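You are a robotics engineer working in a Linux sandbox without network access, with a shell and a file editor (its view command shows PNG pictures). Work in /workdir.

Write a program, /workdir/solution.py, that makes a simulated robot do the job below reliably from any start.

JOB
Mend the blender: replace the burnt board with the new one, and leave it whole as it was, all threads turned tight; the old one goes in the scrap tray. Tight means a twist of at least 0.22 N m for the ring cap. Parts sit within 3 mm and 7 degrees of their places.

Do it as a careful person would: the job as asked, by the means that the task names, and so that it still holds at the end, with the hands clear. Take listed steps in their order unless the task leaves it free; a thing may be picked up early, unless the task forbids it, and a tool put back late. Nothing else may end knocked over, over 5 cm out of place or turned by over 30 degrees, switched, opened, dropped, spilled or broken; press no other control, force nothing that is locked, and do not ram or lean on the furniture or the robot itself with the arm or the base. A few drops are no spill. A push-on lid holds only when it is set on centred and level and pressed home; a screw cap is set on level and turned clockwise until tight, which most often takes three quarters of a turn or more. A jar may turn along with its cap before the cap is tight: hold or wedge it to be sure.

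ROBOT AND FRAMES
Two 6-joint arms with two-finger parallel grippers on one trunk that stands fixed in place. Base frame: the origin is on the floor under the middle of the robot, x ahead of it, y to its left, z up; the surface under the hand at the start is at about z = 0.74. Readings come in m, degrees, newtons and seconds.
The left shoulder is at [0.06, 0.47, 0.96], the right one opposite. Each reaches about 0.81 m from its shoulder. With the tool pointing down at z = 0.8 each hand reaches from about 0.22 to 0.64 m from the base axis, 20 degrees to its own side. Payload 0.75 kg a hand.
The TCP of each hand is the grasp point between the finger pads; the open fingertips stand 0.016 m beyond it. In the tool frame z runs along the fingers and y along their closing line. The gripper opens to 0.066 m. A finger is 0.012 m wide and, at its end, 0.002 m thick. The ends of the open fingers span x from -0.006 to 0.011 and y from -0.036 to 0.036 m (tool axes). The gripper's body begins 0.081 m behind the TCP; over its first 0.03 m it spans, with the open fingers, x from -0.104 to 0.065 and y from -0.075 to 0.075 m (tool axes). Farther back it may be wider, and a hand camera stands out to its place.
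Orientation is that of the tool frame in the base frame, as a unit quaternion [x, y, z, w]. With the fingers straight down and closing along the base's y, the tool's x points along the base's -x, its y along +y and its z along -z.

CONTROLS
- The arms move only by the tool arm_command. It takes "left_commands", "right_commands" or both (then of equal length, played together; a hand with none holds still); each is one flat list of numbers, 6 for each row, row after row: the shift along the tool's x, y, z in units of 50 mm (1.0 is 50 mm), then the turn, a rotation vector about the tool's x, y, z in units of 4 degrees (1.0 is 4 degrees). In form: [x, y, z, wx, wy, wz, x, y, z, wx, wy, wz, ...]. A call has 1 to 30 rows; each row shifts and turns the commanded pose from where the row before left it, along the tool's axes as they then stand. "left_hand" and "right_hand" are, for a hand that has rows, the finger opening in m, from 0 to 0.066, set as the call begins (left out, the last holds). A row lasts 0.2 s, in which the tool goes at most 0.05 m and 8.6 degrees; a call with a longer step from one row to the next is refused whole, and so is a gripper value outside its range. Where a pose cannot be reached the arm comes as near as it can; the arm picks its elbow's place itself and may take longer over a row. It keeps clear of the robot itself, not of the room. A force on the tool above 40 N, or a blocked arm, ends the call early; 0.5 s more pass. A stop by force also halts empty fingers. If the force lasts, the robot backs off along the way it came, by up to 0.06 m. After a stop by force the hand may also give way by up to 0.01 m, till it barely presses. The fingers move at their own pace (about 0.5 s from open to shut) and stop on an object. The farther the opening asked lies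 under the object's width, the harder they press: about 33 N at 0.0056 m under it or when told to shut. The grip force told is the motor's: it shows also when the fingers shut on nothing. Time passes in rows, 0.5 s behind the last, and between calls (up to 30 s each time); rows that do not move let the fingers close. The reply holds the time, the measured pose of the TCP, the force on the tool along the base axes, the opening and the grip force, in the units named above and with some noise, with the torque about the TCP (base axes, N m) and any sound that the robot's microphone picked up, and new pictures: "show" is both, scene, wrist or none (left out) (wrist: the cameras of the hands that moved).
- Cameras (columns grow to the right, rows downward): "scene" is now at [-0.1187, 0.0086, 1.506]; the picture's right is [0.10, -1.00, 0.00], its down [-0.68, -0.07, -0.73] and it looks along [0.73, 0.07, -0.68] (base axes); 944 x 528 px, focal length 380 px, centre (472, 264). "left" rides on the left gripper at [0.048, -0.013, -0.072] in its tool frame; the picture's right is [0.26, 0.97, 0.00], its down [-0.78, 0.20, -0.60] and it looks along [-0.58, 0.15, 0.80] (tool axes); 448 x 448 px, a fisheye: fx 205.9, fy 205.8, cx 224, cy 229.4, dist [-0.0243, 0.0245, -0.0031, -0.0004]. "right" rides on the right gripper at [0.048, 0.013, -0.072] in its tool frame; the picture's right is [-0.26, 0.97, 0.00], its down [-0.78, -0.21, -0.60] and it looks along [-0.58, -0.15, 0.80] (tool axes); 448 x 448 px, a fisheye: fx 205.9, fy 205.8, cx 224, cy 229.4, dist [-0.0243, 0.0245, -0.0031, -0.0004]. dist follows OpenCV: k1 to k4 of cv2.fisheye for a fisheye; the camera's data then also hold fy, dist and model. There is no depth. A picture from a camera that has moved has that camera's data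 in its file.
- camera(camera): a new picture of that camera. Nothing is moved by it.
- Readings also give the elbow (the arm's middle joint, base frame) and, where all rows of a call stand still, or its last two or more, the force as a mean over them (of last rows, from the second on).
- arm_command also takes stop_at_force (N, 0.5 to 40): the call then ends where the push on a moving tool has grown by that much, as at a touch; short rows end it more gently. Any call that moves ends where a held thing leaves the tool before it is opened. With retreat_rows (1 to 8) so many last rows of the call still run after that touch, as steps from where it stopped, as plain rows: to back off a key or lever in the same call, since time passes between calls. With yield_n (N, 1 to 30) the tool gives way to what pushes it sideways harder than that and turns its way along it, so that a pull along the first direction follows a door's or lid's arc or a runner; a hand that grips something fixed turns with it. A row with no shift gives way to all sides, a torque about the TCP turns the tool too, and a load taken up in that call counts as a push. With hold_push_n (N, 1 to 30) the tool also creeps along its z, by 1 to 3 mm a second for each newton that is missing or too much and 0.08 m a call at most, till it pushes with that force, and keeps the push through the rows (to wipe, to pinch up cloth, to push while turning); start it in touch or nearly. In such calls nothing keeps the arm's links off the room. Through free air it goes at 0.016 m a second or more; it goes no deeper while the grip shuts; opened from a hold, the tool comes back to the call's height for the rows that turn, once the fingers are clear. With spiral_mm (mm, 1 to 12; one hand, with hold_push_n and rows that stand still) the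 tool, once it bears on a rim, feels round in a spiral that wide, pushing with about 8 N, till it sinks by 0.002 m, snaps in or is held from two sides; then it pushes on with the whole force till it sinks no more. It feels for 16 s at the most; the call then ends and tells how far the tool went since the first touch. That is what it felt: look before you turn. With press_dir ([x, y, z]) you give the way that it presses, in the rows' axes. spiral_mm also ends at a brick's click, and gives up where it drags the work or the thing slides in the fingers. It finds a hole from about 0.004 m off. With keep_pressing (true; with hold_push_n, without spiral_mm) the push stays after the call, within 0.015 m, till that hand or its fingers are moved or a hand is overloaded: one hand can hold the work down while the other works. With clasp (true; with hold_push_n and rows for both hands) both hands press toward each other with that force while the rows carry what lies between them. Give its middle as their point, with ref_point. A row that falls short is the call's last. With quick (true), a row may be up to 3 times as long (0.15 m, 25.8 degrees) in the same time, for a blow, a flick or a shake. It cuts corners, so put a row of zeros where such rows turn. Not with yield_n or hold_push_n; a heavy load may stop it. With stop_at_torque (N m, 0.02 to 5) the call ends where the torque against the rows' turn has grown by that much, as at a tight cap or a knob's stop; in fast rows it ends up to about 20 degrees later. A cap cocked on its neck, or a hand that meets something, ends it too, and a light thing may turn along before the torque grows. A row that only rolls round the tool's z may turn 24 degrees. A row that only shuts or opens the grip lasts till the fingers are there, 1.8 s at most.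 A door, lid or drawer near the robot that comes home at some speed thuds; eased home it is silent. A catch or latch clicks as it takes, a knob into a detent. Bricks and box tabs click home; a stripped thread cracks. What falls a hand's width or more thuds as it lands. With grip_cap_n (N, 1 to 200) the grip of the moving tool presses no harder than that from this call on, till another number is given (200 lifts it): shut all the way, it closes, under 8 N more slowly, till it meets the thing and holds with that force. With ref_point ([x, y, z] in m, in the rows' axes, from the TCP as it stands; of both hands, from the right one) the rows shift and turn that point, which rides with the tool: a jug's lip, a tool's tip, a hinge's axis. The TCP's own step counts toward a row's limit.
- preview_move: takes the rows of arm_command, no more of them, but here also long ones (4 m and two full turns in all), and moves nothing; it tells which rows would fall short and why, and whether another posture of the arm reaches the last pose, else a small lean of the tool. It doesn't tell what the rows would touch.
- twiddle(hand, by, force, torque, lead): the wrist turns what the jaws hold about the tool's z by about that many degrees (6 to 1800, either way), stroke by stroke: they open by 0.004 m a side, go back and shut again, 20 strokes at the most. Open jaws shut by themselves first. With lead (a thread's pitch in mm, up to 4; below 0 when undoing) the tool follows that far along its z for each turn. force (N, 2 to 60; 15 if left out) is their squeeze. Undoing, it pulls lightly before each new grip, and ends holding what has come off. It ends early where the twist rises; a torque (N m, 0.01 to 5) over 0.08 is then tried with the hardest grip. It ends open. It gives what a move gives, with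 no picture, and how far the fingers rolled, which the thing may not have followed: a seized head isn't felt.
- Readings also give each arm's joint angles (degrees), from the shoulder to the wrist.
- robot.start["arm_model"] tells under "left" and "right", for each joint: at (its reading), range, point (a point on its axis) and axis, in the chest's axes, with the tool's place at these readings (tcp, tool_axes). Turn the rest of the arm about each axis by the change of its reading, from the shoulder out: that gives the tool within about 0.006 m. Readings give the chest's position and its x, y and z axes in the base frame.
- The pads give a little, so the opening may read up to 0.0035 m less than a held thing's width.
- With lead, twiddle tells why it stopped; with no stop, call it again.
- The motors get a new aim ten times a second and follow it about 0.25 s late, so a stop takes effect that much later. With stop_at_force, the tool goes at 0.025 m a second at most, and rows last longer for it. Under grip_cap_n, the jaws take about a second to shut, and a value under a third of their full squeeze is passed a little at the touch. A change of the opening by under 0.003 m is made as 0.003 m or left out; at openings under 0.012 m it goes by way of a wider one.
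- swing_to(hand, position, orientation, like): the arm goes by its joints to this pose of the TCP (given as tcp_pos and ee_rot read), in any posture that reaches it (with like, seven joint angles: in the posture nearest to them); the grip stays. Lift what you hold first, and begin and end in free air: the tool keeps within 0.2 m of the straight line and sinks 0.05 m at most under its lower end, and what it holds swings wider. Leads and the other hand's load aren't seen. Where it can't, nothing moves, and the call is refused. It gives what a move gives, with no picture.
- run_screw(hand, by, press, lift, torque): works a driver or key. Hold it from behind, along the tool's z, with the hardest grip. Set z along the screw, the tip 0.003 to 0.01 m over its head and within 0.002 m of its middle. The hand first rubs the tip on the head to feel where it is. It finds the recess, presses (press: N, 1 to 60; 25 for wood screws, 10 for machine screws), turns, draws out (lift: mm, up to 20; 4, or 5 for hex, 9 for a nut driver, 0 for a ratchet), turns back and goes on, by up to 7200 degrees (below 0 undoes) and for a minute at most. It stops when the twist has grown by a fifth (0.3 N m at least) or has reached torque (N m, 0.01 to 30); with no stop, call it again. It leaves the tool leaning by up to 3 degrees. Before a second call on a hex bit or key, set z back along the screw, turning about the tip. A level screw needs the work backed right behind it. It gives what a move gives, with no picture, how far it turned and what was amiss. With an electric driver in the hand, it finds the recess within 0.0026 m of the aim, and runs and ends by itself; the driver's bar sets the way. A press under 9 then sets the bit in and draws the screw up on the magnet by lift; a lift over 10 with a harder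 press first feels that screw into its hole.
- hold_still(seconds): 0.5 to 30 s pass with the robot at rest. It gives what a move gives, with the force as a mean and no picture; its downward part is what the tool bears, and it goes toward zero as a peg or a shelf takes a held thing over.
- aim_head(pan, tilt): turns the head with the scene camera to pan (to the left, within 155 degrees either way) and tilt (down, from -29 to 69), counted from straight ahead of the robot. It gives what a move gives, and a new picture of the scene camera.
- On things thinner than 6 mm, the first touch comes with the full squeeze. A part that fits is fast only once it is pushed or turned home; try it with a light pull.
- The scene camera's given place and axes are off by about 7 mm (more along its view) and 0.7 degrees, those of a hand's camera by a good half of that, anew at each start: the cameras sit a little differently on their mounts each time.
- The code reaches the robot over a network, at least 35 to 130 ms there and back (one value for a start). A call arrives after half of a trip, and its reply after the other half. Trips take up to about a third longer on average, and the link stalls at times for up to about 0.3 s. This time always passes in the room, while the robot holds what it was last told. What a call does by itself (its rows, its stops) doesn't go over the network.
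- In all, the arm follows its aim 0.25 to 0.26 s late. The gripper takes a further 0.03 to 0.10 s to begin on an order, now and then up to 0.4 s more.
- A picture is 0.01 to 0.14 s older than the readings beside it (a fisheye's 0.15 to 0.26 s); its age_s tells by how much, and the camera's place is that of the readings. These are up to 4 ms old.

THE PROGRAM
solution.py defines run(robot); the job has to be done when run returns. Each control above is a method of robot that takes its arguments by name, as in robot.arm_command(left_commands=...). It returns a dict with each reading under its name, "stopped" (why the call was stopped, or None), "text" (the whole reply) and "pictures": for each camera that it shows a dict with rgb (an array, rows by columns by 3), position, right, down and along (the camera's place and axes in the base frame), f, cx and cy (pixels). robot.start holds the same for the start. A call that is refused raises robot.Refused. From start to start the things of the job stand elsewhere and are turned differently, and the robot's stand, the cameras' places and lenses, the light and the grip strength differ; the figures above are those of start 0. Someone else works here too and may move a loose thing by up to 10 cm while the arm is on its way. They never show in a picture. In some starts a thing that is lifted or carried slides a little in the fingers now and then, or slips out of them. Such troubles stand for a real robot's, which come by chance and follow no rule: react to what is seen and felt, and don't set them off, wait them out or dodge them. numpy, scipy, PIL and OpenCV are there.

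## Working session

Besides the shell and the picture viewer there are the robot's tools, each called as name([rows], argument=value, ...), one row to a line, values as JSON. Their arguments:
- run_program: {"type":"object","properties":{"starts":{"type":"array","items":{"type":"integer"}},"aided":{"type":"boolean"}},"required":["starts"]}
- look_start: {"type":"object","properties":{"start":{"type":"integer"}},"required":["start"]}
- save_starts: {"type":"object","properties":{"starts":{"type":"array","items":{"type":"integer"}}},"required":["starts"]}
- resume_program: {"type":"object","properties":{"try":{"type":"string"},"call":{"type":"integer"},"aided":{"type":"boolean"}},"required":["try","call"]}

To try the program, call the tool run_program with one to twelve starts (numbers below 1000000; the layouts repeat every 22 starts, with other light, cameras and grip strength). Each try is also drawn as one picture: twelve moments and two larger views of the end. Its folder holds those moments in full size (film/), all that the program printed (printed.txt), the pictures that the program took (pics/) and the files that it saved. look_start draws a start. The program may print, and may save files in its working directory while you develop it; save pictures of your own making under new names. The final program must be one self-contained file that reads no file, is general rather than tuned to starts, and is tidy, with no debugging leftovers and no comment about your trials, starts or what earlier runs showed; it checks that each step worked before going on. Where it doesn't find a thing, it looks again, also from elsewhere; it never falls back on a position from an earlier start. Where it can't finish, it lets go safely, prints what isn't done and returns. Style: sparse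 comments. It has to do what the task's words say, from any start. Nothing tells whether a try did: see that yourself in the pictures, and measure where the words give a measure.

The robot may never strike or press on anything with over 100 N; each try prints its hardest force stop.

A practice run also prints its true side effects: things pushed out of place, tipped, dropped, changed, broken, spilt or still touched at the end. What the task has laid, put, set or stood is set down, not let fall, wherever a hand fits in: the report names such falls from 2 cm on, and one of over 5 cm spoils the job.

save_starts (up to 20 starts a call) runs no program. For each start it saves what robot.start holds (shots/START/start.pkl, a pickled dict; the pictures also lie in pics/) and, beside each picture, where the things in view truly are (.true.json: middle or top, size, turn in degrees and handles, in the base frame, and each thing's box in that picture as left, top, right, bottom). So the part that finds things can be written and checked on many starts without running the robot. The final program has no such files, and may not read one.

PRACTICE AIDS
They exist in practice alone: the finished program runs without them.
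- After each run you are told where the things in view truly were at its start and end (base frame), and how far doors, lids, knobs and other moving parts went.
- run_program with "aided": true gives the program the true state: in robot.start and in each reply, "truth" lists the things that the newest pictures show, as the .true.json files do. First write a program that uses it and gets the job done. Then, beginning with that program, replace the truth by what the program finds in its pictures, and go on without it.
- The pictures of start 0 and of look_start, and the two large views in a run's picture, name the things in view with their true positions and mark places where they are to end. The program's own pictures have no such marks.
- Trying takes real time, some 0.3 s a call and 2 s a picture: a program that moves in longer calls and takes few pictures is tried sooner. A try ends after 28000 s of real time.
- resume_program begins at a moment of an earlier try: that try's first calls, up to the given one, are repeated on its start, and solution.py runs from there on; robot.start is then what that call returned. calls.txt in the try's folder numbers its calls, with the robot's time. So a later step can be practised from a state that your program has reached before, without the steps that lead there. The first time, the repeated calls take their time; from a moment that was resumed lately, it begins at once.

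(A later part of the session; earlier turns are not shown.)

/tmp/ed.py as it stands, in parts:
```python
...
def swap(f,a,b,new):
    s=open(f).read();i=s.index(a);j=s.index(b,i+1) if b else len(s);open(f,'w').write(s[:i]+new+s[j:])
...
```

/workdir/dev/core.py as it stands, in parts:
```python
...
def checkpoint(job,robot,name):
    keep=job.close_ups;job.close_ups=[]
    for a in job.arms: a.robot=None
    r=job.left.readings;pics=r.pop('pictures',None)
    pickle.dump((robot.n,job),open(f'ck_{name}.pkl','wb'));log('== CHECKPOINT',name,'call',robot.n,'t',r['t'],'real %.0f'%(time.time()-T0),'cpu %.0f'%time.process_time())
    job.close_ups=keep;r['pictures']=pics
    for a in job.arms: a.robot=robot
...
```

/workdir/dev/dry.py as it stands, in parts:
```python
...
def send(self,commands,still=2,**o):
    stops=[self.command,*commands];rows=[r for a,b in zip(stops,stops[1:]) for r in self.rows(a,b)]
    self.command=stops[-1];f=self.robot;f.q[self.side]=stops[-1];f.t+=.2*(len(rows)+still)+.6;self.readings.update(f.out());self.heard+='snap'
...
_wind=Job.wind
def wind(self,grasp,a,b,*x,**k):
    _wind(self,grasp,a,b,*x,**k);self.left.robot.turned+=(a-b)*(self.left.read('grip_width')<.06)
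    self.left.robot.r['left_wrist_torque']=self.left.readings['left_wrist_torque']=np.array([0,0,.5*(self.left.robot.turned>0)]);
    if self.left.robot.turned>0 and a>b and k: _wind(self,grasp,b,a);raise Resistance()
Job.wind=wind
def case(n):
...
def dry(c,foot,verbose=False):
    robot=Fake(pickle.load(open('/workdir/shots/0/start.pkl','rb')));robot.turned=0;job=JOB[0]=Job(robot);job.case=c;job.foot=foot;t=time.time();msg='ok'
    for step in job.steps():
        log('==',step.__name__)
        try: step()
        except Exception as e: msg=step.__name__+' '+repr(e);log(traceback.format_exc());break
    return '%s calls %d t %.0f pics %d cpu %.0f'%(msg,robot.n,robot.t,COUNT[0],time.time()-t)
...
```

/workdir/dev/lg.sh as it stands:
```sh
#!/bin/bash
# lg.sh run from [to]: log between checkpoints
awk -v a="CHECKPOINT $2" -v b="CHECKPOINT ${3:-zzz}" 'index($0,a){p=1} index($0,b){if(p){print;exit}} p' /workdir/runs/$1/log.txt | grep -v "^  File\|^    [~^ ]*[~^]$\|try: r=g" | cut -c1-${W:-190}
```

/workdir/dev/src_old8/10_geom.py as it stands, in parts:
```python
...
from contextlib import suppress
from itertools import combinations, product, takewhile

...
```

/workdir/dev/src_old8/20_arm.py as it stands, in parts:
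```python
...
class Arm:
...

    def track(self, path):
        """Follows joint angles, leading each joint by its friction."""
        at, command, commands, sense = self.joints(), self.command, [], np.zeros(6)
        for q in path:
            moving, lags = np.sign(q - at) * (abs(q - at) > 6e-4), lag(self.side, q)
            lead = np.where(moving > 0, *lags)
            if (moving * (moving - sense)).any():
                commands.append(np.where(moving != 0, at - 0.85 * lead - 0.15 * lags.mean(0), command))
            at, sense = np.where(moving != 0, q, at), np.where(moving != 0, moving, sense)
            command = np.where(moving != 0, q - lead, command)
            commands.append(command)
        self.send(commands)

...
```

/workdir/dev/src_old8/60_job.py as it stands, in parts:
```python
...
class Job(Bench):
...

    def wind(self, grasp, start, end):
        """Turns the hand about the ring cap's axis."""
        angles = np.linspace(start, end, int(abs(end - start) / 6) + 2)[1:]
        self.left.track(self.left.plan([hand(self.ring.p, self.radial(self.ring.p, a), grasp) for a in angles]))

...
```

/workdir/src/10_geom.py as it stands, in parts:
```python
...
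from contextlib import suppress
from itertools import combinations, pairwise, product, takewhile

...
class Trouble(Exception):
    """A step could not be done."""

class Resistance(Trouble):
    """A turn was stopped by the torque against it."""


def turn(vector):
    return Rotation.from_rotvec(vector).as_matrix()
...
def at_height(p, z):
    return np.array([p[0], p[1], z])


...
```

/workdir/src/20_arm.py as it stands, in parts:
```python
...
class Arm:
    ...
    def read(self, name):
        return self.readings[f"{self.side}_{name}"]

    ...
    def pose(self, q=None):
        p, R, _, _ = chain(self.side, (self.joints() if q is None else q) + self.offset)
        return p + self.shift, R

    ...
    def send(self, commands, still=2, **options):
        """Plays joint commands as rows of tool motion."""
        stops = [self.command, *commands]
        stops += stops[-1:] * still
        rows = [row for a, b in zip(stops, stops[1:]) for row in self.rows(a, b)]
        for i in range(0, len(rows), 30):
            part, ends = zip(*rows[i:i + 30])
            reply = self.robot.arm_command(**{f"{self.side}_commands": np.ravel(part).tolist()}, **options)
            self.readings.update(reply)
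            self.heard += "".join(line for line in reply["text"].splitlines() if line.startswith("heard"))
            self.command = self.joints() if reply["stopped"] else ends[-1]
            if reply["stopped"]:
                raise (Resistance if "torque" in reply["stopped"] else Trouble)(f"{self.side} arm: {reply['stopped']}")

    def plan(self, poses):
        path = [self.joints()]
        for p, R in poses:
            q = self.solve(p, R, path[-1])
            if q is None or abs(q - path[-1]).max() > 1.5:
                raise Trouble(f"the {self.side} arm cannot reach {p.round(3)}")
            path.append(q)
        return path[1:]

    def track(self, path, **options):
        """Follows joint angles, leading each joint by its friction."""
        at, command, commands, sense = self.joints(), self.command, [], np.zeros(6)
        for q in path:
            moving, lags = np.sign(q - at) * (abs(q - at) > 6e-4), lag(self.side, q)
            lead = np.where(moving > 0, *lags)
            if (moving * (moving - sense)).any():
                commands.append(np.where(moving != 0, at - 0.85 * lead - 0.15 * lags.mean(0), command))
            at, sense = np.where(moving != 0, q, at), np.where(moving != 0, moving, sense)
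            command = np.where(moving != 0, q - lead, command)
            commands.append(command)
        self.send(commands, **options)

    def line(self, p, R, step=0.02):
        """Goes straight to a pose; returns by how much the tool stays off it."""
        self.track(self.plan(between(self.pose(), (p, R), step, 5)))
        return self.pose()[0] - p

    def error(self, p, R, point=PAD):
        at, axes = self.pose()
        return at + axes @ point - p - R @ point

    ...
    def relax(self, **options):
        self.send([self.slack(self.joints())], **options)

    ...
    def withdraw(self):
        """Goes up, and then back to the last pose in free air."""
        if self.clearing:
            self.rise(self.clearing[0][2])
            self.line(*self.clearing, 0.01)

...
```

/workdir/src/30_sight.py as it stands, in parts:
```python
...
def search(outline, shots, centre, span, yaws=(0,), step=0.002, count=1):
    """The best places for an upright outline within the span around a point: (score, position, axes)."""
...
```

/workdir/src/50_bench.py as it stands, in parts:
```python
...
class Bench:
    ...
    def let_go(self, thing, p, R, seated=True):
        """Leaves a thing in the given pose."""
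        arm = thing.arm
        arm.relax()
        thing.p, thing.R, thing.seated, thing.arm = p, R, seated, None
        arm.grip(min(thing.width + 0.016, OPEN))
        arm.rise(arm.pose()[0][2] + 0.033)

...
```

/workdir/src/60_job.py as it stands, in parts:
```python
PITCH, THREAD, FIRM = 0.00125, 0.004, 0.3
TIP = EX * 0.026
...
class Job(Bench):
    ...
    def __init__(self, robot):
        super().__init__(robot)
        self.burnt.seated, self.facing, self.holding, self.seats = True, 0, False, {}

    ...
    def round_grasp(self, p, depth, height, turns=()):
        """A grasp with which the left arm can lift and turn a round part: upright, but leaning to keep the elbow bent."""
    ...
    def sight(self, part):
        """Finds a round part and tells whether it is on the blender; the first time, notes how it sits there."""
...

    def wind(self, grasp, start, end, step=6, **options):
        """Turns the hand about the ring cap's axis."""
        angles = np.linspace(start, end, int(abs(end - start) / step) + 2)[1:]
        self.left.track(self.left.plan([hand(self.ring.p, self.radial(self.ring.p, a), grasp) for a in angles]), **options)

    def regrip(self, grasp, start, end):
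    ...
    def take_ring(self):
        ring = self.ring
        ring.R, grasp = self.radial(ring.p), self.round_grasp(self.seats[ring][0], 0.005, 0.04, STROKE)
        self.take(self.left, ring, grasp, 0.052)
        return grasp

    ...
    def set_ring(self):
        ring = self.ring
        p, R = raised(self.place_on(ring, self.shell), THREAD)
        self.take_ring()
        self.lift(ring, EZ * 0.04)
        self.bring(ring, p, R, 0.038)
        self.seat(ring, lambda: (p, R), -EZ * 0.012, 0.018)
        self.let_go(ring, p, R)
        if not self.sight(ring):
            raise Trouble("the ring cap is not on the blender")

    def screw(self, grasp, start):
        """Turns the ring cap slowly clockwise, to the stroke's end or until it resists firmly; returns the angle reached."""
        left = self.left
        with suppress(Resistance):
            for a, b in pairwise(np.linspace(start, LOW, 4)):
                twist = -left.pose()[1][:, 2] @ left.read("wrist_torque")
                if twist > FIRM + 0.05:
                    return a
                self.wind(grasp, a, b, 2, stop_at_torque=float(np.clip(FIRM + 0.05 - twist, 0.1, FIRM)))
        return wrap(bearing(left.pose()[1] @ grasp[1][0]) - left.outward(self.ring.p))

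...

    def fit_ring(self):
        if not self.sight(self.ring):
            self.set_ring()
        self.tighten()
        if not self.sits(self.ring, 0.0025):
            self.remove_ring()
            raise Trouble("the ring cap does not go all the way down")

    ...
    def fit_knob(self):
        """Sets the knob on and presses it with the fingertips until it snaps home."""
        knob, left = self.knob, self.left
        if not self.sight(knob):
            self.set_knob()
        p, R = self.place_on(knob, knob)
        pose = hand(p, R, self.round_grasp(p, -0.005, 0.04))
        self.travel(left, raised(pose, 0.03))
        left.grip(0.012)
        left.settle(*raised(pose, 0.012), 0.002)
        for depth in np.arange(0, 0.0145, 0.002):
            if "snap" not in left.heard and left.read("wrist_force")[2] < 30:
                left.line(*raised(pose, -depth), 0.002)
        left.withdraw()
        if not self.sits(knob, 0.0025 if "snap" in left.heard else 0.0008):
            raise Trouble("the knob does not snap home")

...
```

```bash
cd /workdir && cp -r src dev/src_old9 && cat > /tmp/e.py <<'EOF'
import sys; sys.path.insert(0,'dev'); from ed import *
sub(G,'''class Resistance(Trouble):
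    """A turn was stopped by the torque against it."""


''','')
sub(G,'combinations, pairwise, product','combinations, product')
sub(A,'raise (Resistance if "torque" in reply["stopped"] else Trouble)(f','raise Trouble(f')
sub(A,'def track(self, path, **options):','def track(self, path):')
sub(A,'''            commands.append(command)
        self.send(commands, **options)''','''            commands.append(command)
        self.send(commands)''')
sub(J,'PITCH, THREAD, FIRM = 0.00125, 0.004, 0.3','PITCH, THREAD, FIRM = 0.00125, 0.004, 0.42')
sub(J,'self.burnt.seated, self.facing, self.holding, self.seats = True, 0, False, {}','self.burnt.seated, self.holding, self.seats = True, False, {}\n        self.facing = self.wound = 0')
sub(J,'def wind(self, grasp, start, end, step=6, **options):','def wind(self, grasp, start, end):')
sub(J,'int(abs(end - start) / step) + 2)[1:]','int(abs(end - start) / 6) + 2)[1:]')
sub(J,'grasp) for a in angles]), **options)','grasp) for a in angles]))')
sub(J,'self.round_grasp(self.seats[ring][0], 0.005, 0.04, STROKE)','self.round_grasp(self.seats[ring][0], 0.0035, 0.04, STROKE)')
sub(J,'''        self.let_go(ring, p, R)
        if not self.sight(ring):''','''        self.let_go(ring, p, R)
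        self.wound = 0
        if not self.sight(ring):''')
swap(J,'    def screw(self, grasp, start):','    def fit_ring(self):','''    def screw(self, grasp, at):
        """Turns the ring cap clockwise, by small steps near the thread's end; returns the angle at which it resists or the stroke ends."""
        left, twist = self.left, 0
        while at > LOW and twist < FIRM:
            step = min(20 if self.wound < 900 else 4, at - LOW)
            self.wind(grasp, at, at - step)
            at, self.wound, twist = at - step, self.wound + step, -left.pose()[1][:, 2] @ left.read("wrist_torque")
        return at

    def tighten(self):
        """Screws the ring cap down until it resists in two grips running, then eases the body off the nest's key."""
        ring, left, grasp, start, resisted = self.ring, self.left, self.take_ring(), 0, False
        for _ in range(18):
            end = self.screw(grasp, start)
            if resisted and end > start - 25:
                left.relax()
                self.wind(grasp, end + 3, end + 5)
                return self.let_go(ring, ring.p, ring.R)
            ring.p = at_height(ring.p, max(ring.p[2] - PITCH * (start - end) / 360, self.seats[ring][0][2]))
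            self.regrip(grasp, end, HIGH)
            start, resisted = HIGH, end > LOW
        raise Trouble("the ring cap does not get tight")

''')
swap(J,'        for depth in np.arange(0, 0.0145, 0.002):','        left.withdraw()','''        aim = pose[0]
        for _ in range(9):
            if "snap" not in left.heard and left.read("wrist_force")[2] < 30:
                left.line(aim, pose[1], 0.002)
                aim = aim - EZ * 0.003 - 0.6 * FLAT * left.error(*pose)
''')
s=open('dev/dry.py').read()
s=s.replace("    if self.left.robot.turned>0 and a>b and k: _wind(self,grasp,b,a);raise Resistance()\n","")
open('dev/dry.py','w').write(s)
EOF
python /tmp/e.py && grep -n "top knob\|TRUE" runs/058_start4/log.txt | grep -i knob | cut -c1-200 | head -20; time python dev/dry.py 0 4 9
```

```text
186:  inspect knob (520.0 580.0 753.0)[yaw 13.4 z [ 0.  0. 90.]] TRUE [0.517, 0.578, 0.746] yaw -44.0 tilt 0 z [0.74, 0.753]
194:  inspect -> True knob (520.5 579.7 752.5)[yaw 13.4 z [ 0. -0. 90.]] TRUE [0.517, 0.578, 0.746] yaw -44.0 tilt 0 z [0.74, 0.753]
195:find -> <core.Arm object at 0x7f183449e0b0> knob (520.5 579.7 752.5)[yaw 13.4 z [ 0. -0. 90.]] TRUE [0.517, 0.578, 0.746] yaw -44.0 tilt 0 z [0.74, 0.753]
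196:take knob (520.5 579.7 752.5)[yaw 13.4 z [ 0.  0. 90.]] TRUE [0.517, 0.578, 0.746] yaw -44.0 tilt 0 z [0.74, 0.753]
201:  glance knob (520.5 579.7 752.5)[yaw 13.4 z [ 0.  0. 90.]] TRUE [0.456, 0.638, 0.746] yaw -42.0 tilt 0 z [0.74, 0.753]
231:  inspect knob (520.5 579.7 752.5)[yaw 13.4 z [ 0.  0. 90.]] TRUE [0.456, 0.638, 0.746] yaw -42.0 tilt 0 z [0.74, 0.753]
239:  inspect -> False knob (520.5 579.7 752.5)[yaw 13.4 z [ 0.  0. 90.]] TRUE [0.456, 0.638, 0.746] yaw -42.0 tilt 0 z [0.74, 0.753]
241:  inspect knob (460.0 640.0 753.0)[yaw 13.4 z [ 0.  0. 90.]] TRUE [0.456, 0.638, 0.746] yaw -42.0 tilt 0 z [0.74, 0.753]
249:  inspect -> True knob (459.4 639.1 751.6)[yaw 13.4 z [ 0.   0.  89.9]] TRUE [0.456, 0.638, 0.746] yaw -42.0 tilt 0 z [0.74, 0.753]
250:find -> <core.Arm object at 0x7f183449e0b0> knob (459.4 639.1 751.6)[yaw 13.4 z [ 0.   0.  89.9]] TRUE [0.456, 0.638, 0.746] yaw -42.0 tilt 0 z [0.74, 0.753]
251:take knob (459.4 639.1 751.6)[yaw 13.4 z [ 0.  0. 90.]] TRUE [0.456, 0.638, 0.746] yaw -42.0 tilt 0 z [0.74, 0.753]
256:  glance knob (459.4 639.1 751.6)[yaw 13.4 z [ 0.  0. 90.]] TRUE [0.456, 0.638, 0.746] yaw -42.0 tilt 0 z [0.74, 0.753]
258:  glance -> None knob (459.8 639.6 751.9)[yaw 13.4 z [ 0. -0. 90.]] TRUE [0.456, 0.638, 0.746] yaw -42.0 tilt 0 z [0.74, 0.753]
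269:take -> None knob (459.8 639.6 751.9)[yaw 13.4 z [ 0. -0. 90.]] TRUE [0.457, 0.638, 0.747] yaw -42.0 tilt 0 z [0.741, 0.754]
279:check_hold ->  knob (524.2 172.0 995.6)[yaw -32.7 z [ 0.2 -0.2 89.7]] TRUE [0.519, 0.17, 0.989] yaw -88.0 tilt 0 z [0.982, 0.995] grasp (1.2 -0.1 -5.9)
290:seat -> None knob (524.2 172.0 995.6)[yaw -32.7 z [ 0.2 -0.2 89.7]] TRUE [0.522, 0.169, 0.962] yaw -88.0 tilt 1 z [0.955, 0.968] grasp (1.2 -0.1 -5.9)
293:let_go -> None knob (525.2 171.8 965.9)[yaw -32.7 z [ 0.  0. 90.]] TRUE [0.52, 0.17, 0.961] yaw -88.0 tilt 0 z [0.955, 0.968]
295:  inspect knob (525.2 171.8 965.9)[yaw -32.7 z [ 0.  0. 90.]] TRUE [0.52, 0.17, 0.961] yaw -88.0 tilt 0 z [0.955, 0.968]
303:  inspect -> True knob (525.1 171.6 968.0)[yaw -32.7 z [ 0. -0. 90.]] TRUE [0.52, 0.17, 0.961] yaw -88.0 tilt 0 z [0.955, 0.968]
304:find -> <core.Arm object at 0x7f183449e0b0> knob (525.1 171.6 968.0)[yaw -32.7 z [ 0. -0. 90.]] TRUE [0.52, 0.17, 0.961] yaw -88.0 tilt 0 z [0.955, 0.968]
0 [0.42 0.07] [ 0.519 -0.025] 126.0 ok calls 642 t 1542 pics 100 cpu 10
4 [0.52 0.17] [0.637 0.351] -24.0 ok calls 649 t 1507 pics 101 cpu 8
9 [0.47 0.07] [0.51  0.174] -31.0 ok calls 634 t 1494 pics 98 cpu 8
real	0m25.613s
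user	0m25.577s
sys	0m0.140s
```

```bash
cd /workdir
cat > dev/sm.py <<'EOF'
"""summary of runs: python dev/sm.py 064"""
import sys,glob,re
for d in sorted(glob.glob('/workdir/runs/%s_*'%sys.argv[1]),key=lambda d:int(d.split('start')[1])):
    print('##',d.split('/')[-1],' | '.join(l.strip()[:110] for l in open(d+'/printed.txt'))[:900])
    try: L=open(d+'/log.txt').read().splitlines()
    except OSError: continue
    step=''
    for l in L:
        if 'CHECKPOINT' in l: step=l.split()[2]
        if '!!' in l and not re.search('heard: (pop|snap)$',l): print('   ',step,l.strip()[:170])
    print('   ',' '.join(l.strip() for l in L if l.strip().startswith(('sits','mounted','pull '))).replace('sits ','').replace('  ',' ')[:600])
EOF
```

```text
(no output)
```

run_program(starts=[0,2,5,6,8,10], aided=true)

```text
start 0: the program ran to its end; ended at 1988 s after 984 calls; force stops 0; side effects: none; picture: runs/064_start0/film.png
truly, at the start (base frame, m): new board middle [0.519, -0.025, 0.744], turned 36.0 degrees; handle shell middle [0.42, 0.07, 0.903], turned -90.0 degrees; ring cap middle [0.42, 0.07, 0.947], turned -90.0 degrees; top knob middle [0.42, 0.07, 0.96], turned -90.0 degrees; scrap tray top [0.46, -0.23, 0.744], turned -90.0 degrees; blender body middle [0.42, 0.07, 0.854], turned -90.0 degrees; scrap tray middle [0.46, -0.23, 0.757], turned -90.0 degrees
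truly, at the end (base frame, m): handle shell middle [0.42, 0.07, 0.903], turned -91.0 degrees; ring cap middle [0.42, 0.07, 0.947], turned 67.0 degrees; top knob middle [0.42, 0.07, 0.96], turned -90.0 degrees; burnt board middle [0.462, -0.228, 0.749], turned 120.0 degrees; scrap tray top [0.46, -0.23, 0.744], turned -90.0 degrees
DONE 1988.0 984 100

start 2: the program ran to its end; ended at 1947 s after 985 calls; force stops 0; side effects: none; picture: runs/064_start2/film.png
truly, at the start (base frame, m): new board middle [0.625, 0.343, 0.744], turned 22.0 degrees; handle shell middle [0.47, 0.17, 0.903], turned -90.0 degrees; ring cap middle [0.47, 0.17, 0.947], turned -90.0 degrees; top knob middle [0.47, 0.17, 0.96], turned -90.0 degrees; scrap tray top [0.51, -0.13, 0.744], turned -90.0 degrees; blender body middle [0.47, 0.17, 0.854], turned -90.0 degrees
truly, at the end (base frame, m): handle shell middle [0.47, 0.17, 0.903], turned -90.0 degrees; ring cap middle [0.47, 0.17, 0.947], turned 69.0 degrees; top knob middle [0.47, 0.17, 0.96], turned -91.0 degrees; burnt board middle [0.507, -0.129, 0.749], turned -173.0 degrees; scrap tray top [0.51, -0.13, 0.744], turned -90.0 degrees; board block middle [0.529, 0.37, 0.748], turned -91.0 degrees
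DONE 1947.1 985 99

start 5: the program ran to its end; ended at 1920 s after 977 calls; force stops 0; side effects: none; picture: runs/064_start5/film.png
truly, at the start (base frame, m): new board middle [0.654, 0.311, 0.744], turned 85.0 degrees; handle shell middle [0.47, 0.12, 0.903], turned -90.0 degrees; ring cap middle [0.47, 0.12, 0.947], turned -90.0 degrees; top knob middle [0.47, 0.12, 0.96], turned -90.0 degrees; scrap tray top [0.51, -0.18, 0.744], turned -90.0 degrees; blender body middle [0.47, 0.12, 0.854], turned -90.0 degrees; scrap tray middle [0.51, -0.18, 0.757], turned -90.0 degrees; board block middle [0.53, 0.32, 0.748], turned -90.0 degrees
truly, at the end (base frame, m): handle shell middle [0.47, 0.119, 0.903], turned -93.0 degrees; ring cap middle [0.47, 0.12, 0.947], turned 49.0 degrees; top knob middle [0.47, 0.12, 0.96], turned -90.0 degrees; burnt board middle [0.509, -0.174, 0.749], turned 124.0 degrees; scrap tray top [0.51, -0.18, 0.744], turned -90.0 degrees; board block middle [0.527, 0.32, 0.748], turned -91.0 degrees
DONE 1920.1 977 98

start 6: the program ran to its end; ended at 1943 s after 973 calls; force stops 0; side effects: none; picture: runs/064_start6/film.png
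truly, at the start (base frame, m): new board middle [0.481, 0.225, 0.744], turned 4.0 degrees; handle shell middle [0.42, 0.12, 0.903], turned -90.0 degrees; ring cap middle [0.42, 0.12, 0.947], turned -90.0 degrees; top knob middle [0.42, 0.12, 0.96], turned -90.0 degrees; scrap tray top [0.46, -0.18, 0.744], turned -90.0 degrees; blender body middle [0.42, 0.12, 0.854], turned -90.0 degrees; scrap tray middle [0.46, -0.18, 0.757], turned -90.0 degrees; board block middle [0.48, 0.32, 0.748], turned -90.0 degrees
truly, at the end (base frame, m): handle shell middle [0.42, 0.119, 0.903], turned -91.0 degrees; ring cap middle [0.42, 0.12, 0.947], turned 54.0 degrees; top knob middle [0.42, 0.12, 0.96], turned -90.0 degrees; burnt board middle [0.462, -0.179, 0.749], turned 126.0 degrees; scrap tray top [0.46, -0.18, 0.744], turned -90.0 degrees; board block middle [0.48, 0.32, 0.748], turned -92.0 degrees
DONE 1943.3 973 98

start 8: the program ran to its end; ended at 1853 s after 965 calls; force stops 0; side effects: none; picture: runs/064_start8/film.png
truly, at the start (base frame, m): new board middle [0.441, 0.385, 0.744], turned 62.0 degrees; handle shell middle [0.52, 0.17, 0.903], turned -90.0 degrees; ring cap middle [0.52, 0.17, 0.947], turned -90.0 degrees; top knob middle [0.52, 0.17, 0.96], turned -90.0 degrees; scrap tray top [0.56, -0.13, 0.744], turned -90.0 degrees; blender body middle [0.52, 0.17, 0.854], turned -90.0 degrees; board block middle [0.58, 0.37, 0.748], turned -90.0 degrees
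truly, at the end (base frame, m): handle shell middle [0.52, 0.17, 0.903], turned -93.0 degrees; ring cap middle [0.52, 0.17, 0.947], turned 70.0 degrees; top knob middle [0.52, 0.17, 0.96], turned -90.0 degrees; burnt board middle [0.561, -0.128, 0.749], turned -113.0 degrees; scrap tray top [0.56, -0.13, 0.744], turned -90.0 degrees
DONE 1852.8 965 95

start 10: the program ran to its end; ended at 2001 s after 1006 calls; force stops 0; side effects: none; picture: runs/064_start10/film.png
truly, at the start (base frame, m): new board middle [0.354, 0.262, 0.744], turned -95.0 degrees; handle shell middle [0.47, 0.17, 0.903], turned -90.0 degrees; ring cap middle [0.47, 0.17, 0.947], turned -90.0 degrees; top knob middle [0.47, 0.17, 0.96], turned -90.0 degrees; scrap tray top [0.51, -0.13, 0.744], turned -90.0 degrees; blender body middle [0.47, 0.17, 0.854], turned -90.0 degrees; board block middle [0.53, 0.37, 0.748], turned -90.0 degrees
truly, at the end (base frame, m): handle shell middle [0.47, 0.17, 0.903], turned -92.0 degrees; ring cap middle [0.47, 0.17, 0.947], turned -142.0 degrees; top knob middle [0.47, 0.17, 0.96], turned -90.0 degrees; burnt board middle [0.511, -0.129, 0.749], turned 172.0 degrees; scrap tray top [0.51, -0.13, 0.744], turned -90.0 degrees; board block middle [0.529, 0.37, 0.748], turned -90.0 degrees
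stand_board: the fingers do not get down beside the new board
DONE 2001.0 1006 101
```

```bash
cd /workdir; python dev/sm.py 064; for s in 0 2 5 6 8 10; do echo "# $s"; W=150 dev/lg.sh 064_start$s fit_ring fit_knob | grep "^ *wind" | tail -14 | cut -c1-150; done
```

```text
## 064_start0 DONE 1988.0 984 100
    pull 15.542885 37.729683 -0.00018778550073372813 pull 11.5032215 16.997213 -0.0001456023523944694 mounted 90.80078 146.41504 shell (99.1 362.6 -126.4) shell (0.3 -0.2 0.2) ring cap (-0.5 -0.2 -0.4) knob (-0.3 -0.2 -0.3)
## 064_start2 DONE 1947.1 985 99
    pull 26.648521 73.95093 -0.003100278920981414 pull 18.575706 16.676535 -0.0006651087700658698 mounted 102.59375 182.33008 shell (-74.9 439.7 -126.1) shell (0.2 0.2 -0.3) ring cap (-0.3 0.4 -0.7) knob (-0.2 -0.1 -0.3)
## 064_start5 DONE 1920.1 977 98
    pull 17.072668 36.106163 0.0007093908992572562 pull 11.770755 16.32413 -0.0016337473369588684 mounted 98.7041 167.11475 shell (-16.5 491.6 -126.6) shell (-0.0 -0.0 -0.1) ring cap (-0.3 -0.6 -0.2) knob (-0.0 -0.6 -1.5)
## 064_start6 DONE 1943.3 973 98
    pull 9.773838 36.281326 0.0008530025476615188 pull 13.739002 20.253235 0.00029232612354701537 mounted 89.601074 159.3291 shell (-77.7 431.7 -126.9) shell (-0.3 -0.2 -0.6) ring cap (-0.4 -0.8 -1.2) knob (-0.4 -0.4 0.1)
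## 064_start8 DONE 1852.8 965 95
    pull 10.773865 37.096184 0.000824242159695121 pull 9.527198 14.80331 -0.0002497323773553717 mounted 89.006836 158.41016 shell (52.6 478.4 -124.3) shell (-0.3 0.2 0.1) ring cap (0.5 0.3 -0.5) knob (0.0 0.3 -0.2)
## 064_start10 stand_board: the fingers do not get down beside the new board | DONE 2001.0 1006 101
    pull 16.11654 34.34441 0.00045586448554357784 pull 35.27395 27.691729 -0.0016073149007390652 pull 24.751503 21.4488 -0.00011604403422871279 mounted 86.413574 156.9248 shell (97.7 436.9 -128.3) shell (-0.7 -0.4 -0.7) ring cap (-0.6 0.4 0.2) knob (-0.1 0.1 -0.1)
# 0
wind ->  yaw 100.0 tilt yaw -93.0 tilt16 12 off (-0.7 -0.3 -0.2) F [8.2, -9.9, 0.0] Tz 0.09 T6 -0.08 lag6 0.4 w 0.0508
wind -> ] yaw 96.0 tilt] yaw -93.0 til12 8 off (-1.7 0.9 -0.3) F [-7.1, 5.9, -9.2] Tz 0.01 T6 -0.02 lag6 0.2 w 0.0508
wind ->  yaw 92.0 tilt yaw -93.0 tilt 8 4 off (-0.6 -0.3 -0.2) F [-9.8, 10.5, -0.5] Tz 0.07 T6 -0.08 lag6 0.2 w 0.0508
wind ->  yaw 88.0 tilt yaw -93.0 tilt 4 0 off (-0.5 -0.5 -0.3) F [10.7, -12.9, 2.8] Tz 0.07 T6 -0.08 lag6 0.4 w 0.0508
wind -> yaw 85.0 tilt 0yaw -93.0 tilt 0 -4 off (-0.4 -0.5 -0.3) F [-11.2, 10.4, -0.1] Tz 0.11 T6 -0.12 lag6 0.7 w 0.0508
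wind -> yaw 81.0 tilt 0yaw -94.0 tilt -4 -8 off (-0.4 -0.4 -0.3) F [-10.1, 9.9, 0.1] Tz 0.19 T6 -0.20 lag6 0.7 w 0.0508
wind ->  yaw 77.0 tilt  yaw -94.0 tilt-8 -12 off (-0.3 -0.3 -0.2) F [-7.3, 6.2, -0.3] Tz 0.24 T6 -0.23 lag6 0.8 w 0.0508
wind -> yaw 73.0 tilt 0yaw -94.0 tilt -12 -16 off (-0.3 -0.6 -0.5) F [-9.8, 8.8, 0.2] Tz 0.33 T6 -0.29 lag6 0.9 w 0.0508
wind ->  yaw 70.0 tilt  yaw -94.0 tilt-16 -20 off (-0.5 -0.3 -0.4) F [-12.5, 10.6, -0.4] Tz 0.33 T6 -0.30 lag6 1.8 w 0.0508
wind -> yaw 66.0 tilt 0 yaw -94.0 tilt-20 -24 off (-0.2 -0.6 -0.4) F [1.4, -3.3, 5.8] Tz 0.44 T6 -0.45 lag6 1.7 w 0.0508
wind -> yaw 67.0 tilt 0yaw -93.0 tilt -24 60 off (-0.2 0.2 -0.7) F [-10.1, 13.2, -4.4] Tz -0.04 T6 0.00 lag6 -0.4 w 0.0658
wind ->  yaw 66.0 tilt  yaw -93.0 tilt60 56 off (-0.4 0.0 0.0) F [10.6, -13.9, 3.5] Tz 0.22 T6 -0.16 lag6 1.0 w 0.0497
wind -> yaw 64.0 tilt 0yaw -94.0 tilt 56 52 off (-1.1 0.4 -0.0) F [9.1, -12.8, 3.0] Tz 0.58 T6 -0.50 lag6 2.0 w 0.0493
wind ->  yaw 67.0 tilt yaw -91.0 tilt 55 57 off (-1.0 -0.5 0.3) F [-12.1, 14.9, 0.1] Tz -0.09 T6 0.06 lag6 -0.2 w 0.0493
# 2
wind -> yaw 106.0 tilt yaw -93.0 tilt 24 20 off (-0.2 -0.2 0.0) F [4.8, -4.0, -1.5] Tz 0.08 T6 -0.08 lag6 0.5 w 0.0496
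wind -> yaw 102.0 tilt yaw -93.0 tilt 20 16 off (-0.1 -0.2 0.1) F [-14.3, 10.2, 0.3] Tz 0.08 T6 -0.08 lag6 0.5 w 0.0492
wind -> yaw 98.0 tilt 0 yaw -93.0 tilt16 12 off (-0.2 -0.0 -0.0) F [14.4, -10.2, 1.2] Tz 0.08 T6 -0.08 lag6 0.4 w 0.0492
wind -> yaw 94.0 tilt 0 yaw -93.0 tilt12 8 off (-0.5 0.2 -0.1) F [16.0, -10.3, 2.4] Tz 0.08 T6 -0.08 lag6 0.1 w 0.0492
wind -> yaw 90.0 tilt 0yaw -93.0 tilt 8 4 off (-0.5 -0.1 -0.2) F [-9.8, 6.7, -0.1] Tz 0.01 T6 -0.01 lag6 0.2 w 0.0496
wind -> yaw 86.0 tilt 0yaw -93.0 tilt 4 0 off (-0.5 -0.2 -0.1) F [-13.2, 9.4, 0.4] Tz 0.10 T6 -0.10 lag6 0.4 w 0.0492
wind -> yaw 83.0 tilt 0yaw -93.0 tilt 0 -4 off (-0.3 -0.8 0.0) F [-3.3, 2.3, 4.4] Tz 0.16 T6 -0.16 lag6 0.6 w 0.0492
wind -> yaw 79.0 tilt 0yaw -93.0 tilt -4 -8 off (-0.2 -0.8 -0.1) F [9.9, -7.2, 16.1] Tz 0.20 T6 -0.20 lag6 1.1 w 0.0492
wind -> yaw 75.0 tilt 0yaw -93.0 tilt -8 -12 off (-0.3 -0.8 0.1) F [-8.3, 4.4, -0.1] Tz 0.28 T6 -0.28 lag6 1.2 w 0.0492
wind -> yaw 71.0 tilt 0yaw -93.0 tilt -12 -16 off (-0.2 -0.5 0.1) F [-7.9, 5.1, 0.0] Tz 0.33 T6 -0.33 lag6 1.3 w 0.0492
wind -> yaw 68.0 tilt 0 yaw -93.0 tilt-16 -20 off (-0.1 -0.2 0.1) F [-3.2, 2.2, 3.6] Tz 0.46 T6 -0.46 lag6 1.7 w 0.0492
wind -> yaw 68.0 tilt 0 yaw -93.0 tilt-20 60 off (0.7 1.1 0.5) F [10.5, -6.6, 1.0] Tz -0.03 T6 0.03 lag6 -0.1 w 0.0659
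wind -> yaw 66.0 tilt 0yaw -93.0 tilt 60 56 off (-0.3 -0.7 0.3) F [-12.7, 6.6, 0.4] Tz 0.49 T6 -0.49 lag6 1.9 w 0.0507
wind -> yaw 69.0 tilt 0yaw -90.0 tilt 59 61 off (-0.3 -0.8 0.4) F [-12.9, 8.9, -0.3] Tz -0.01 T6 0.01 lag6 -0.4 w 0.0507
# 5
wind ->  yaw 86.0 tilt  yaw -95.0 tilt8 4 off (0.8 0.5 1.1) F [-10.2, 7.6, 0.2] Tz 0.06 T6 -0.03 lag6 0.1 w 0.0493
wind -> yaw 82.0 tilt 0yaw -95.0 tilt 4 0 off (0.1 0.3 0.8) F [0.2, -1.3, 6.7] Tz 0.06 T6 -0.04 lag6 0.5 w 0.0493
wind -> yaw 78.0 tilt 0yaw -95.0 tilt 0 -4 off (0.2 0.3 0.8) F [-2.5, 2.1, 6.0] Tz 0.05 T6 -0.02 lag6 0.3 w 0.0493
wind -> ] yaw 74.0 tilt yaw -95.0 tilt-4 -8 off (0.5 0.4 0.8) F [-12.7, 11.1, 0.3] Tz 0.06 T6 -0.02 lag6 0.1 w 0.0493
wind ->  yaw 70.0 tilt yaw -95.0 tilt -8 -12 off (0.4 -0.3 0.9) F [-13.1, 10.6, 0.0] Tz 0.07 T6 -0.05 lag6 0.5 w 0.0493
wind ->  yaw 66.0 tilt ] yaw -95.0 til-12 -16 off (1.0 -0.3 0.8) F [6.7, -5.0, 11.9] Tz 0.11 T6 -0.10 lag6 0.5 w 0.0493
wind ->  yaw 63.0 tilt  yaw -96.0 tilt-16 -20 off (0.5 -0.3 0.8) F [-14.4, 9.9, 0.2] Tz 0.17 T6 -0.14 lag6 0.8 w 0.0493
wind ->  yaw 58.0 tilt  yaw -96.0 tilt-20 -24 off (0.7 0.1 0.8) F [-1.0, 1.1, 4.1] Tz 0.17 T6 -0.17 lag6 0.7 w 0.0493
wind ->  yaw 55.0 tilt  yaw -96.0 tilt-24 -28 off (0.8 0.0 0.8) F [-0.2, -0.2, 4.1] Tz 0.34 T6 -0.28 lag6 0.9 w 0.0493
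wind -> ] yaw 51.0 tiltyaw -96.0 tilt -28 -32 off (0.3 0.4 0.7) F [-12.5, 8.7, 0.3] Tz 0.37 T6 -0.32 lag6 1.6 w 0.0493
wind ->  yaw 48.0 tilt  yaw -96.0 tilt-32 -36 off (0.7 0.2 0.8) F [-15.0, 10.7, 0.1] Tz 0.50 T6 -0.43 lag6 1.8 w 0.0493
wind -> yaw 48.0 tilt 0yaw -95.0 tilt -36 60 off (-0.4 -0.2 -0.7) F [-13.0, 12.4, -4.1] Tz -0.04 T6 0.01 lag6 -0.3 w 0.0660
wind -> yaw 46.0 tilt 0yaw -96.0 tilt 60 56 off (0.2 0.4 0.7) F [12.9, -13.7, 3.5] Tz 0.53 T6 -0.47 lag6 1.9 w 0.0493
wind ->  yaw 50.0 tilt  yaw -93.0 tilt59 61 off (-0.1 -0.8 1.1) F [-11.9, 12.3, -0.4] Tz -0.05 T6 -0.02 lag6 -0.1 w 0.0493
# 6
wind -> yaw 91.0 tilt 0yaw -94.0 tilt 16 12 off (-0.4 0.2 -0.4) F [2.9, -3.0, -6.9] Tz 0.08 T6 -0.08 lag6 0.4 w 0.0495
wind -> yaw 87.0 tilt 0yaw -94.0 tilt 12 8 off (-0.6 0.1 -1.2) F [-3.5, 4.0, 1.2] Tz 0.05 T6 -0.05 lag6 0.3 w 0.0495
wind -> ] yaw 83.0 tilt] yaw -94.0 til8 4 off (0.5 -1.3 -1.1) F [9.9, -12.1, 0.2] Tz 0.05 T6 -0.05 lag6 0.5 w 0.0495
wind ->  yaw 79.0 tilt yaw -94.0 tilt 4 0 off (-0.1 0.2 -0.8) F [-0.8, -1.0, -9.6] Tz 0.05 T6 -0.05 lag6 0.3 w 0.0495
wind -> ] yaw 75.0 tiltyaw -94.0 tilt 0 -4 off (-1.2 0.4 -0.2) F [-0.8, 1.4, -9.3] Tz 0.05 T6 -0.05 lag6 0.4 w 0.0495
wind -> yaw 71.0 tilt 0yaw -94.0 tilt -4 -8 off (-0.3 -0.7 0.1) F [5.1, -6.0, -5.0] Tz 0.11 T6 -0.11 lag6 0.3 w 0.0495
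wind -> yaw 67.0 tilt 0yaw -94.0 tilt -8 -12 off (-0.3 -0.4 0.1) F [-8.8, 9.3, -0.4] Tz 0.12 T6 -0.12 lag6 0.8 w 0.0495
wind -> yaw 63.0 tilt 0yaw -94.0 tilt -12 -16 off (-0.1 -0.0 -0.7) F [-2.0, 1.6, 3.9] Tz 0.17 T6 -0.17 lag6 0.9 w 0.0495
wind ->  yaw 60.0 tilt yaw -94.0 tilt -16 -20 off (-0.2 -0.2 -0.9) F [7.2, -7.8, -3.5] Tz 0.22 T6 -0.22 lag6 1.2 w 0.0495
wind ->  yaw 56.0 tilt yaw -94.0 tilt -20 -24 off (-0.1 -0.2 -0.9) F [6.1, -6.7, -3.0] Tz 0.34 T6 -0.34 lag6 1.3 w 0.0495
wind -> ] yaw 52.0 tilt yaw -94.0 tilt-24 -28 off (-0.0 0.1 -0.8) F [6.4, -6.9, -3.8] Tz 0.44 T6 -0.44 lag6 1.8 w 0.0495
wind -> yaw 53.0 tilt 0yaw -93.0 tilt -28 60 off (0.5 0.0 1.5) F [9.1, -9.2, 0.5] Tz 0.01 T6 -0.01 lag6 0.1 w 0.0660
wind -> yaw 51.0 tilt 0yaw -94.0 tilt 60 56 off (0.3 0.3 1.4) F [0.5, -1.6, 10.2] Tz 0.53 T6 -0.53 lag6 1.8 w 0.0504
wind ->  yaw 54.0 tilt  yaw -91.0 tilt59 61 off (-0.1 -0.6 1.5) F [0.6, 1.6, 8.0] Tz -0.12 T6 0.12 lag6 -0.2 w 0.0504
# 8
wind ->  yaw 106.0 tilt yaw -96.0 tilt20 16 off (-0.1 -2.0 -0.4) F [-8.5, 5.6, 1.0] Tz 0.02 T6 -0.07 lag6 0.6 w 0.0497
wind -> ] yaw 102.0 til] yaw -96.0 til16 12 off (-1.7 -1.2 -0.8) F [13.3, -10.2, 1.1] Tz 0.05 T6 -0.07 lag6 0.7 w 0.0497
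wind -> ] yaw 98.0 tilt] yaw -96.0 til12 8 off (-1.2 -1.1 -0.5) F [-11.7, 6.1, 1.1] Tz 0.03 T6 -0.06 lag6 0.6 w 0.0497
wind -> ] yaw 94.0 tilt] yaw -96.0 til8 4 off (-1.9 -1.2 -0.8) F [11.5, -8.7, -0.4] Tz 0.09 T6 -0.09 lag6 0.7 w 0.0497
wind -> ] yaw 90.0 tilt] yaw -96.0 til4 0 off (-2.3 -1.2 -0.6) F [7.9, -6.7, -0.6] Tz 0.06 T6 -0.08 lag6 0.7 w 0.0497
wind -> ] yaw 87.0 tilt] yaw -96.0 til0 -4 off (-1.8 -1.1 -0.4) F [-11.2, 6.5, 0.4] Tz 0.11 T6 -0.13 lag6 1.0 w 0.0497
wind -> ] yaw 82.0 tilt] yaw -97.0 til-4 -8 off (-1.3 -0.9 -0.3) F [-8.2, 4.2, 0.0] Tz 0.16 T6 -0.19 lag6 0.7 w 0.0497
wind -> ] yaw 79.0 tilt] yaw -97.0 til-8 -12 off (-1.6 -1.3 -0.3) F [-12.4, 6.7, 0.3] Tz 0.23 T6 -0.30 lag6 1.5 w 0.0497
wind -> ] yaw 75.0 tilt] yaw -97.0 til-12 -16 off (-1.2 -1.1 -0.3) F [-11.5, 7.1, -0.1] Tz 0.33 T6 -0.37 lag6 1.6 w 0.0497
wind -> ] yaw 72.0 tilt] yaw -97.0 til-16 -20 off (-1.4 -1.3 -0.3) F [-12.5, 5.8, -0.4] Tz 0.40 T6 -0.47 lag6 2.5 w 0.0497
wind -> yaw 72.0 tilt 0yaw -96.0 tilt -20 60 off (-0.8 0.7 -1.1) F [-10.9, 9.0, -2.5] Tz -0.01 T6 -0.03 lag6 -0.0 w 0.0655
wind -> yaw 70.0 tilt 0 yaw -97.0 tilt60 56 off (-0.6 0.7 -1.5) F [13.4, -11.4, 1.6] Tz 0.43 T6 -0.33 lag6 1.5 w 0.0508
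wind ->  yaw 66.0 tilt  yaw -97.0 tilt56 52 off (-0.4 1.4 -1.4) F [13.1, -11.5, 1.5] Tz 0.60 T6 -0.48 lag6 1.7 w 0.0508
wind -> yaw 69.0 tilt 0 yaw -94.0 tilt55 57 off (-0.6 0.8 -1.3) F [-10.9, 10.3, -0.1] Tz -0.12 T6 0.08 lag6 -0.3 w 0.0508
# 10
wind -> aw -117.0 tilt yaw -94.0 tilt -20 -24 off (-0.3 -0.3 0.6) F [-0.8, 1.0, -10.0] Tz 0.06 T6 -0.06 lag6 0.5 w 0.0494
wind ->  yaw -121.0 til yaw -94.0 tilt-24 -28 off (-0.2 0.1 -1.0) F [4.9, -3.7, -6.4] Tz 0.11 T6 -0.11 lag6 0.2 w 0.0494
wind ->  yaw -125.0 til] yaw -94.0 til-28 -32 off (-0.0 0.3 -0.7) F [-0.2, 0.1, -10.8] Tz 0.15 T6 -0.15 lag6 0.7 w 0.0494
wind ->  yaw -128.0 til] yaw -94.0 til-32 -36 off (-0.1 0.1 -0.6) F [0.3, -0.8, -11.8] Tz 0.21 T6 -0.21 lag6 1.2 w 0.0494
wind -> ] yaw -132.0 ti] yaw -94.0 til-36 -40 off (0.0 0.3 -0.6) F [8.4, -6.2, -7.4] Tz 0.31 T6 -0.31 lag6 1.3 w 0.0494
wind -> ] yaw -136.0 ti] yaw -94.0 til-40 -44 off (0.1 0.4 -0.4) F [1.4, -1.2, -11.3] Tz 0.33 T6 -0.33 lag6 1.7 w 0.0494
wind -> ] yaw -140.0 ti] yaw -94.0 til-44 -48 off (0.4 0.8 -0.6) F [13.7, -11.1, 0.7] Tz 0.45 T6 -0.45 lag6 1.9 w 0.0494
wind -> yaw -139.0 tiltyaw -93.0 tilt -48 60 off (0.0 -1.0 2.1) F [13.4, -9.4, 2.4] Tz -0.03 T6 0.03 lag6 -0.2 w 0.0660
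wind -> yaw -141.0 tiltyaw -94.0 tilt 60 56 off (-0.4 0.3 -1.1) F [6.7, -5.7, -0.2] Tz 0.40 T6 -0.40 lag6 1.9 w 0.0509
wind -> yaw -141.0 tiltyaw -94.0 tilt 56 52 off (0.1 0.5 -0.6) F [-4.3, 3.6, -8.1] Tz 0.37 T6 -0.37 lag6 1.5 w 0.0509
wind -> yaw -141.0 tiltyaw -94.0 tilt 52 48 off (0.1 0.5 0.1) F [-7.8, 5.9, 0.7] Tz 0.31 T6 -0.31 lag6 1.5 w 0.0504
wind ->  yaw -142.0 tilyaw -94.0 tilt 48 44 off (0.1 0.7 -0.0) F [-7.3, 6.3, 0.2] Tz 0.39 T6 -0.39 lag6 1.6 w 0.0494
wind ->  yaw -144.0 til yaw -94.0 tilt44 40 off (0.1 0.7 -0.1) F [-5.1, 3.5, 1.0] Tz 0.61 T6 -0.61 lag6 2.3 w 0.0494
wind ->  yaw -142.0 tilyaw -92.0 tilt 43 45 off (0.4 0.5 -0.0) F [-12.0, 8.8, 0.0] Tz -0.07 T6 0.07 lag6 -0.6 w 0.0494
```

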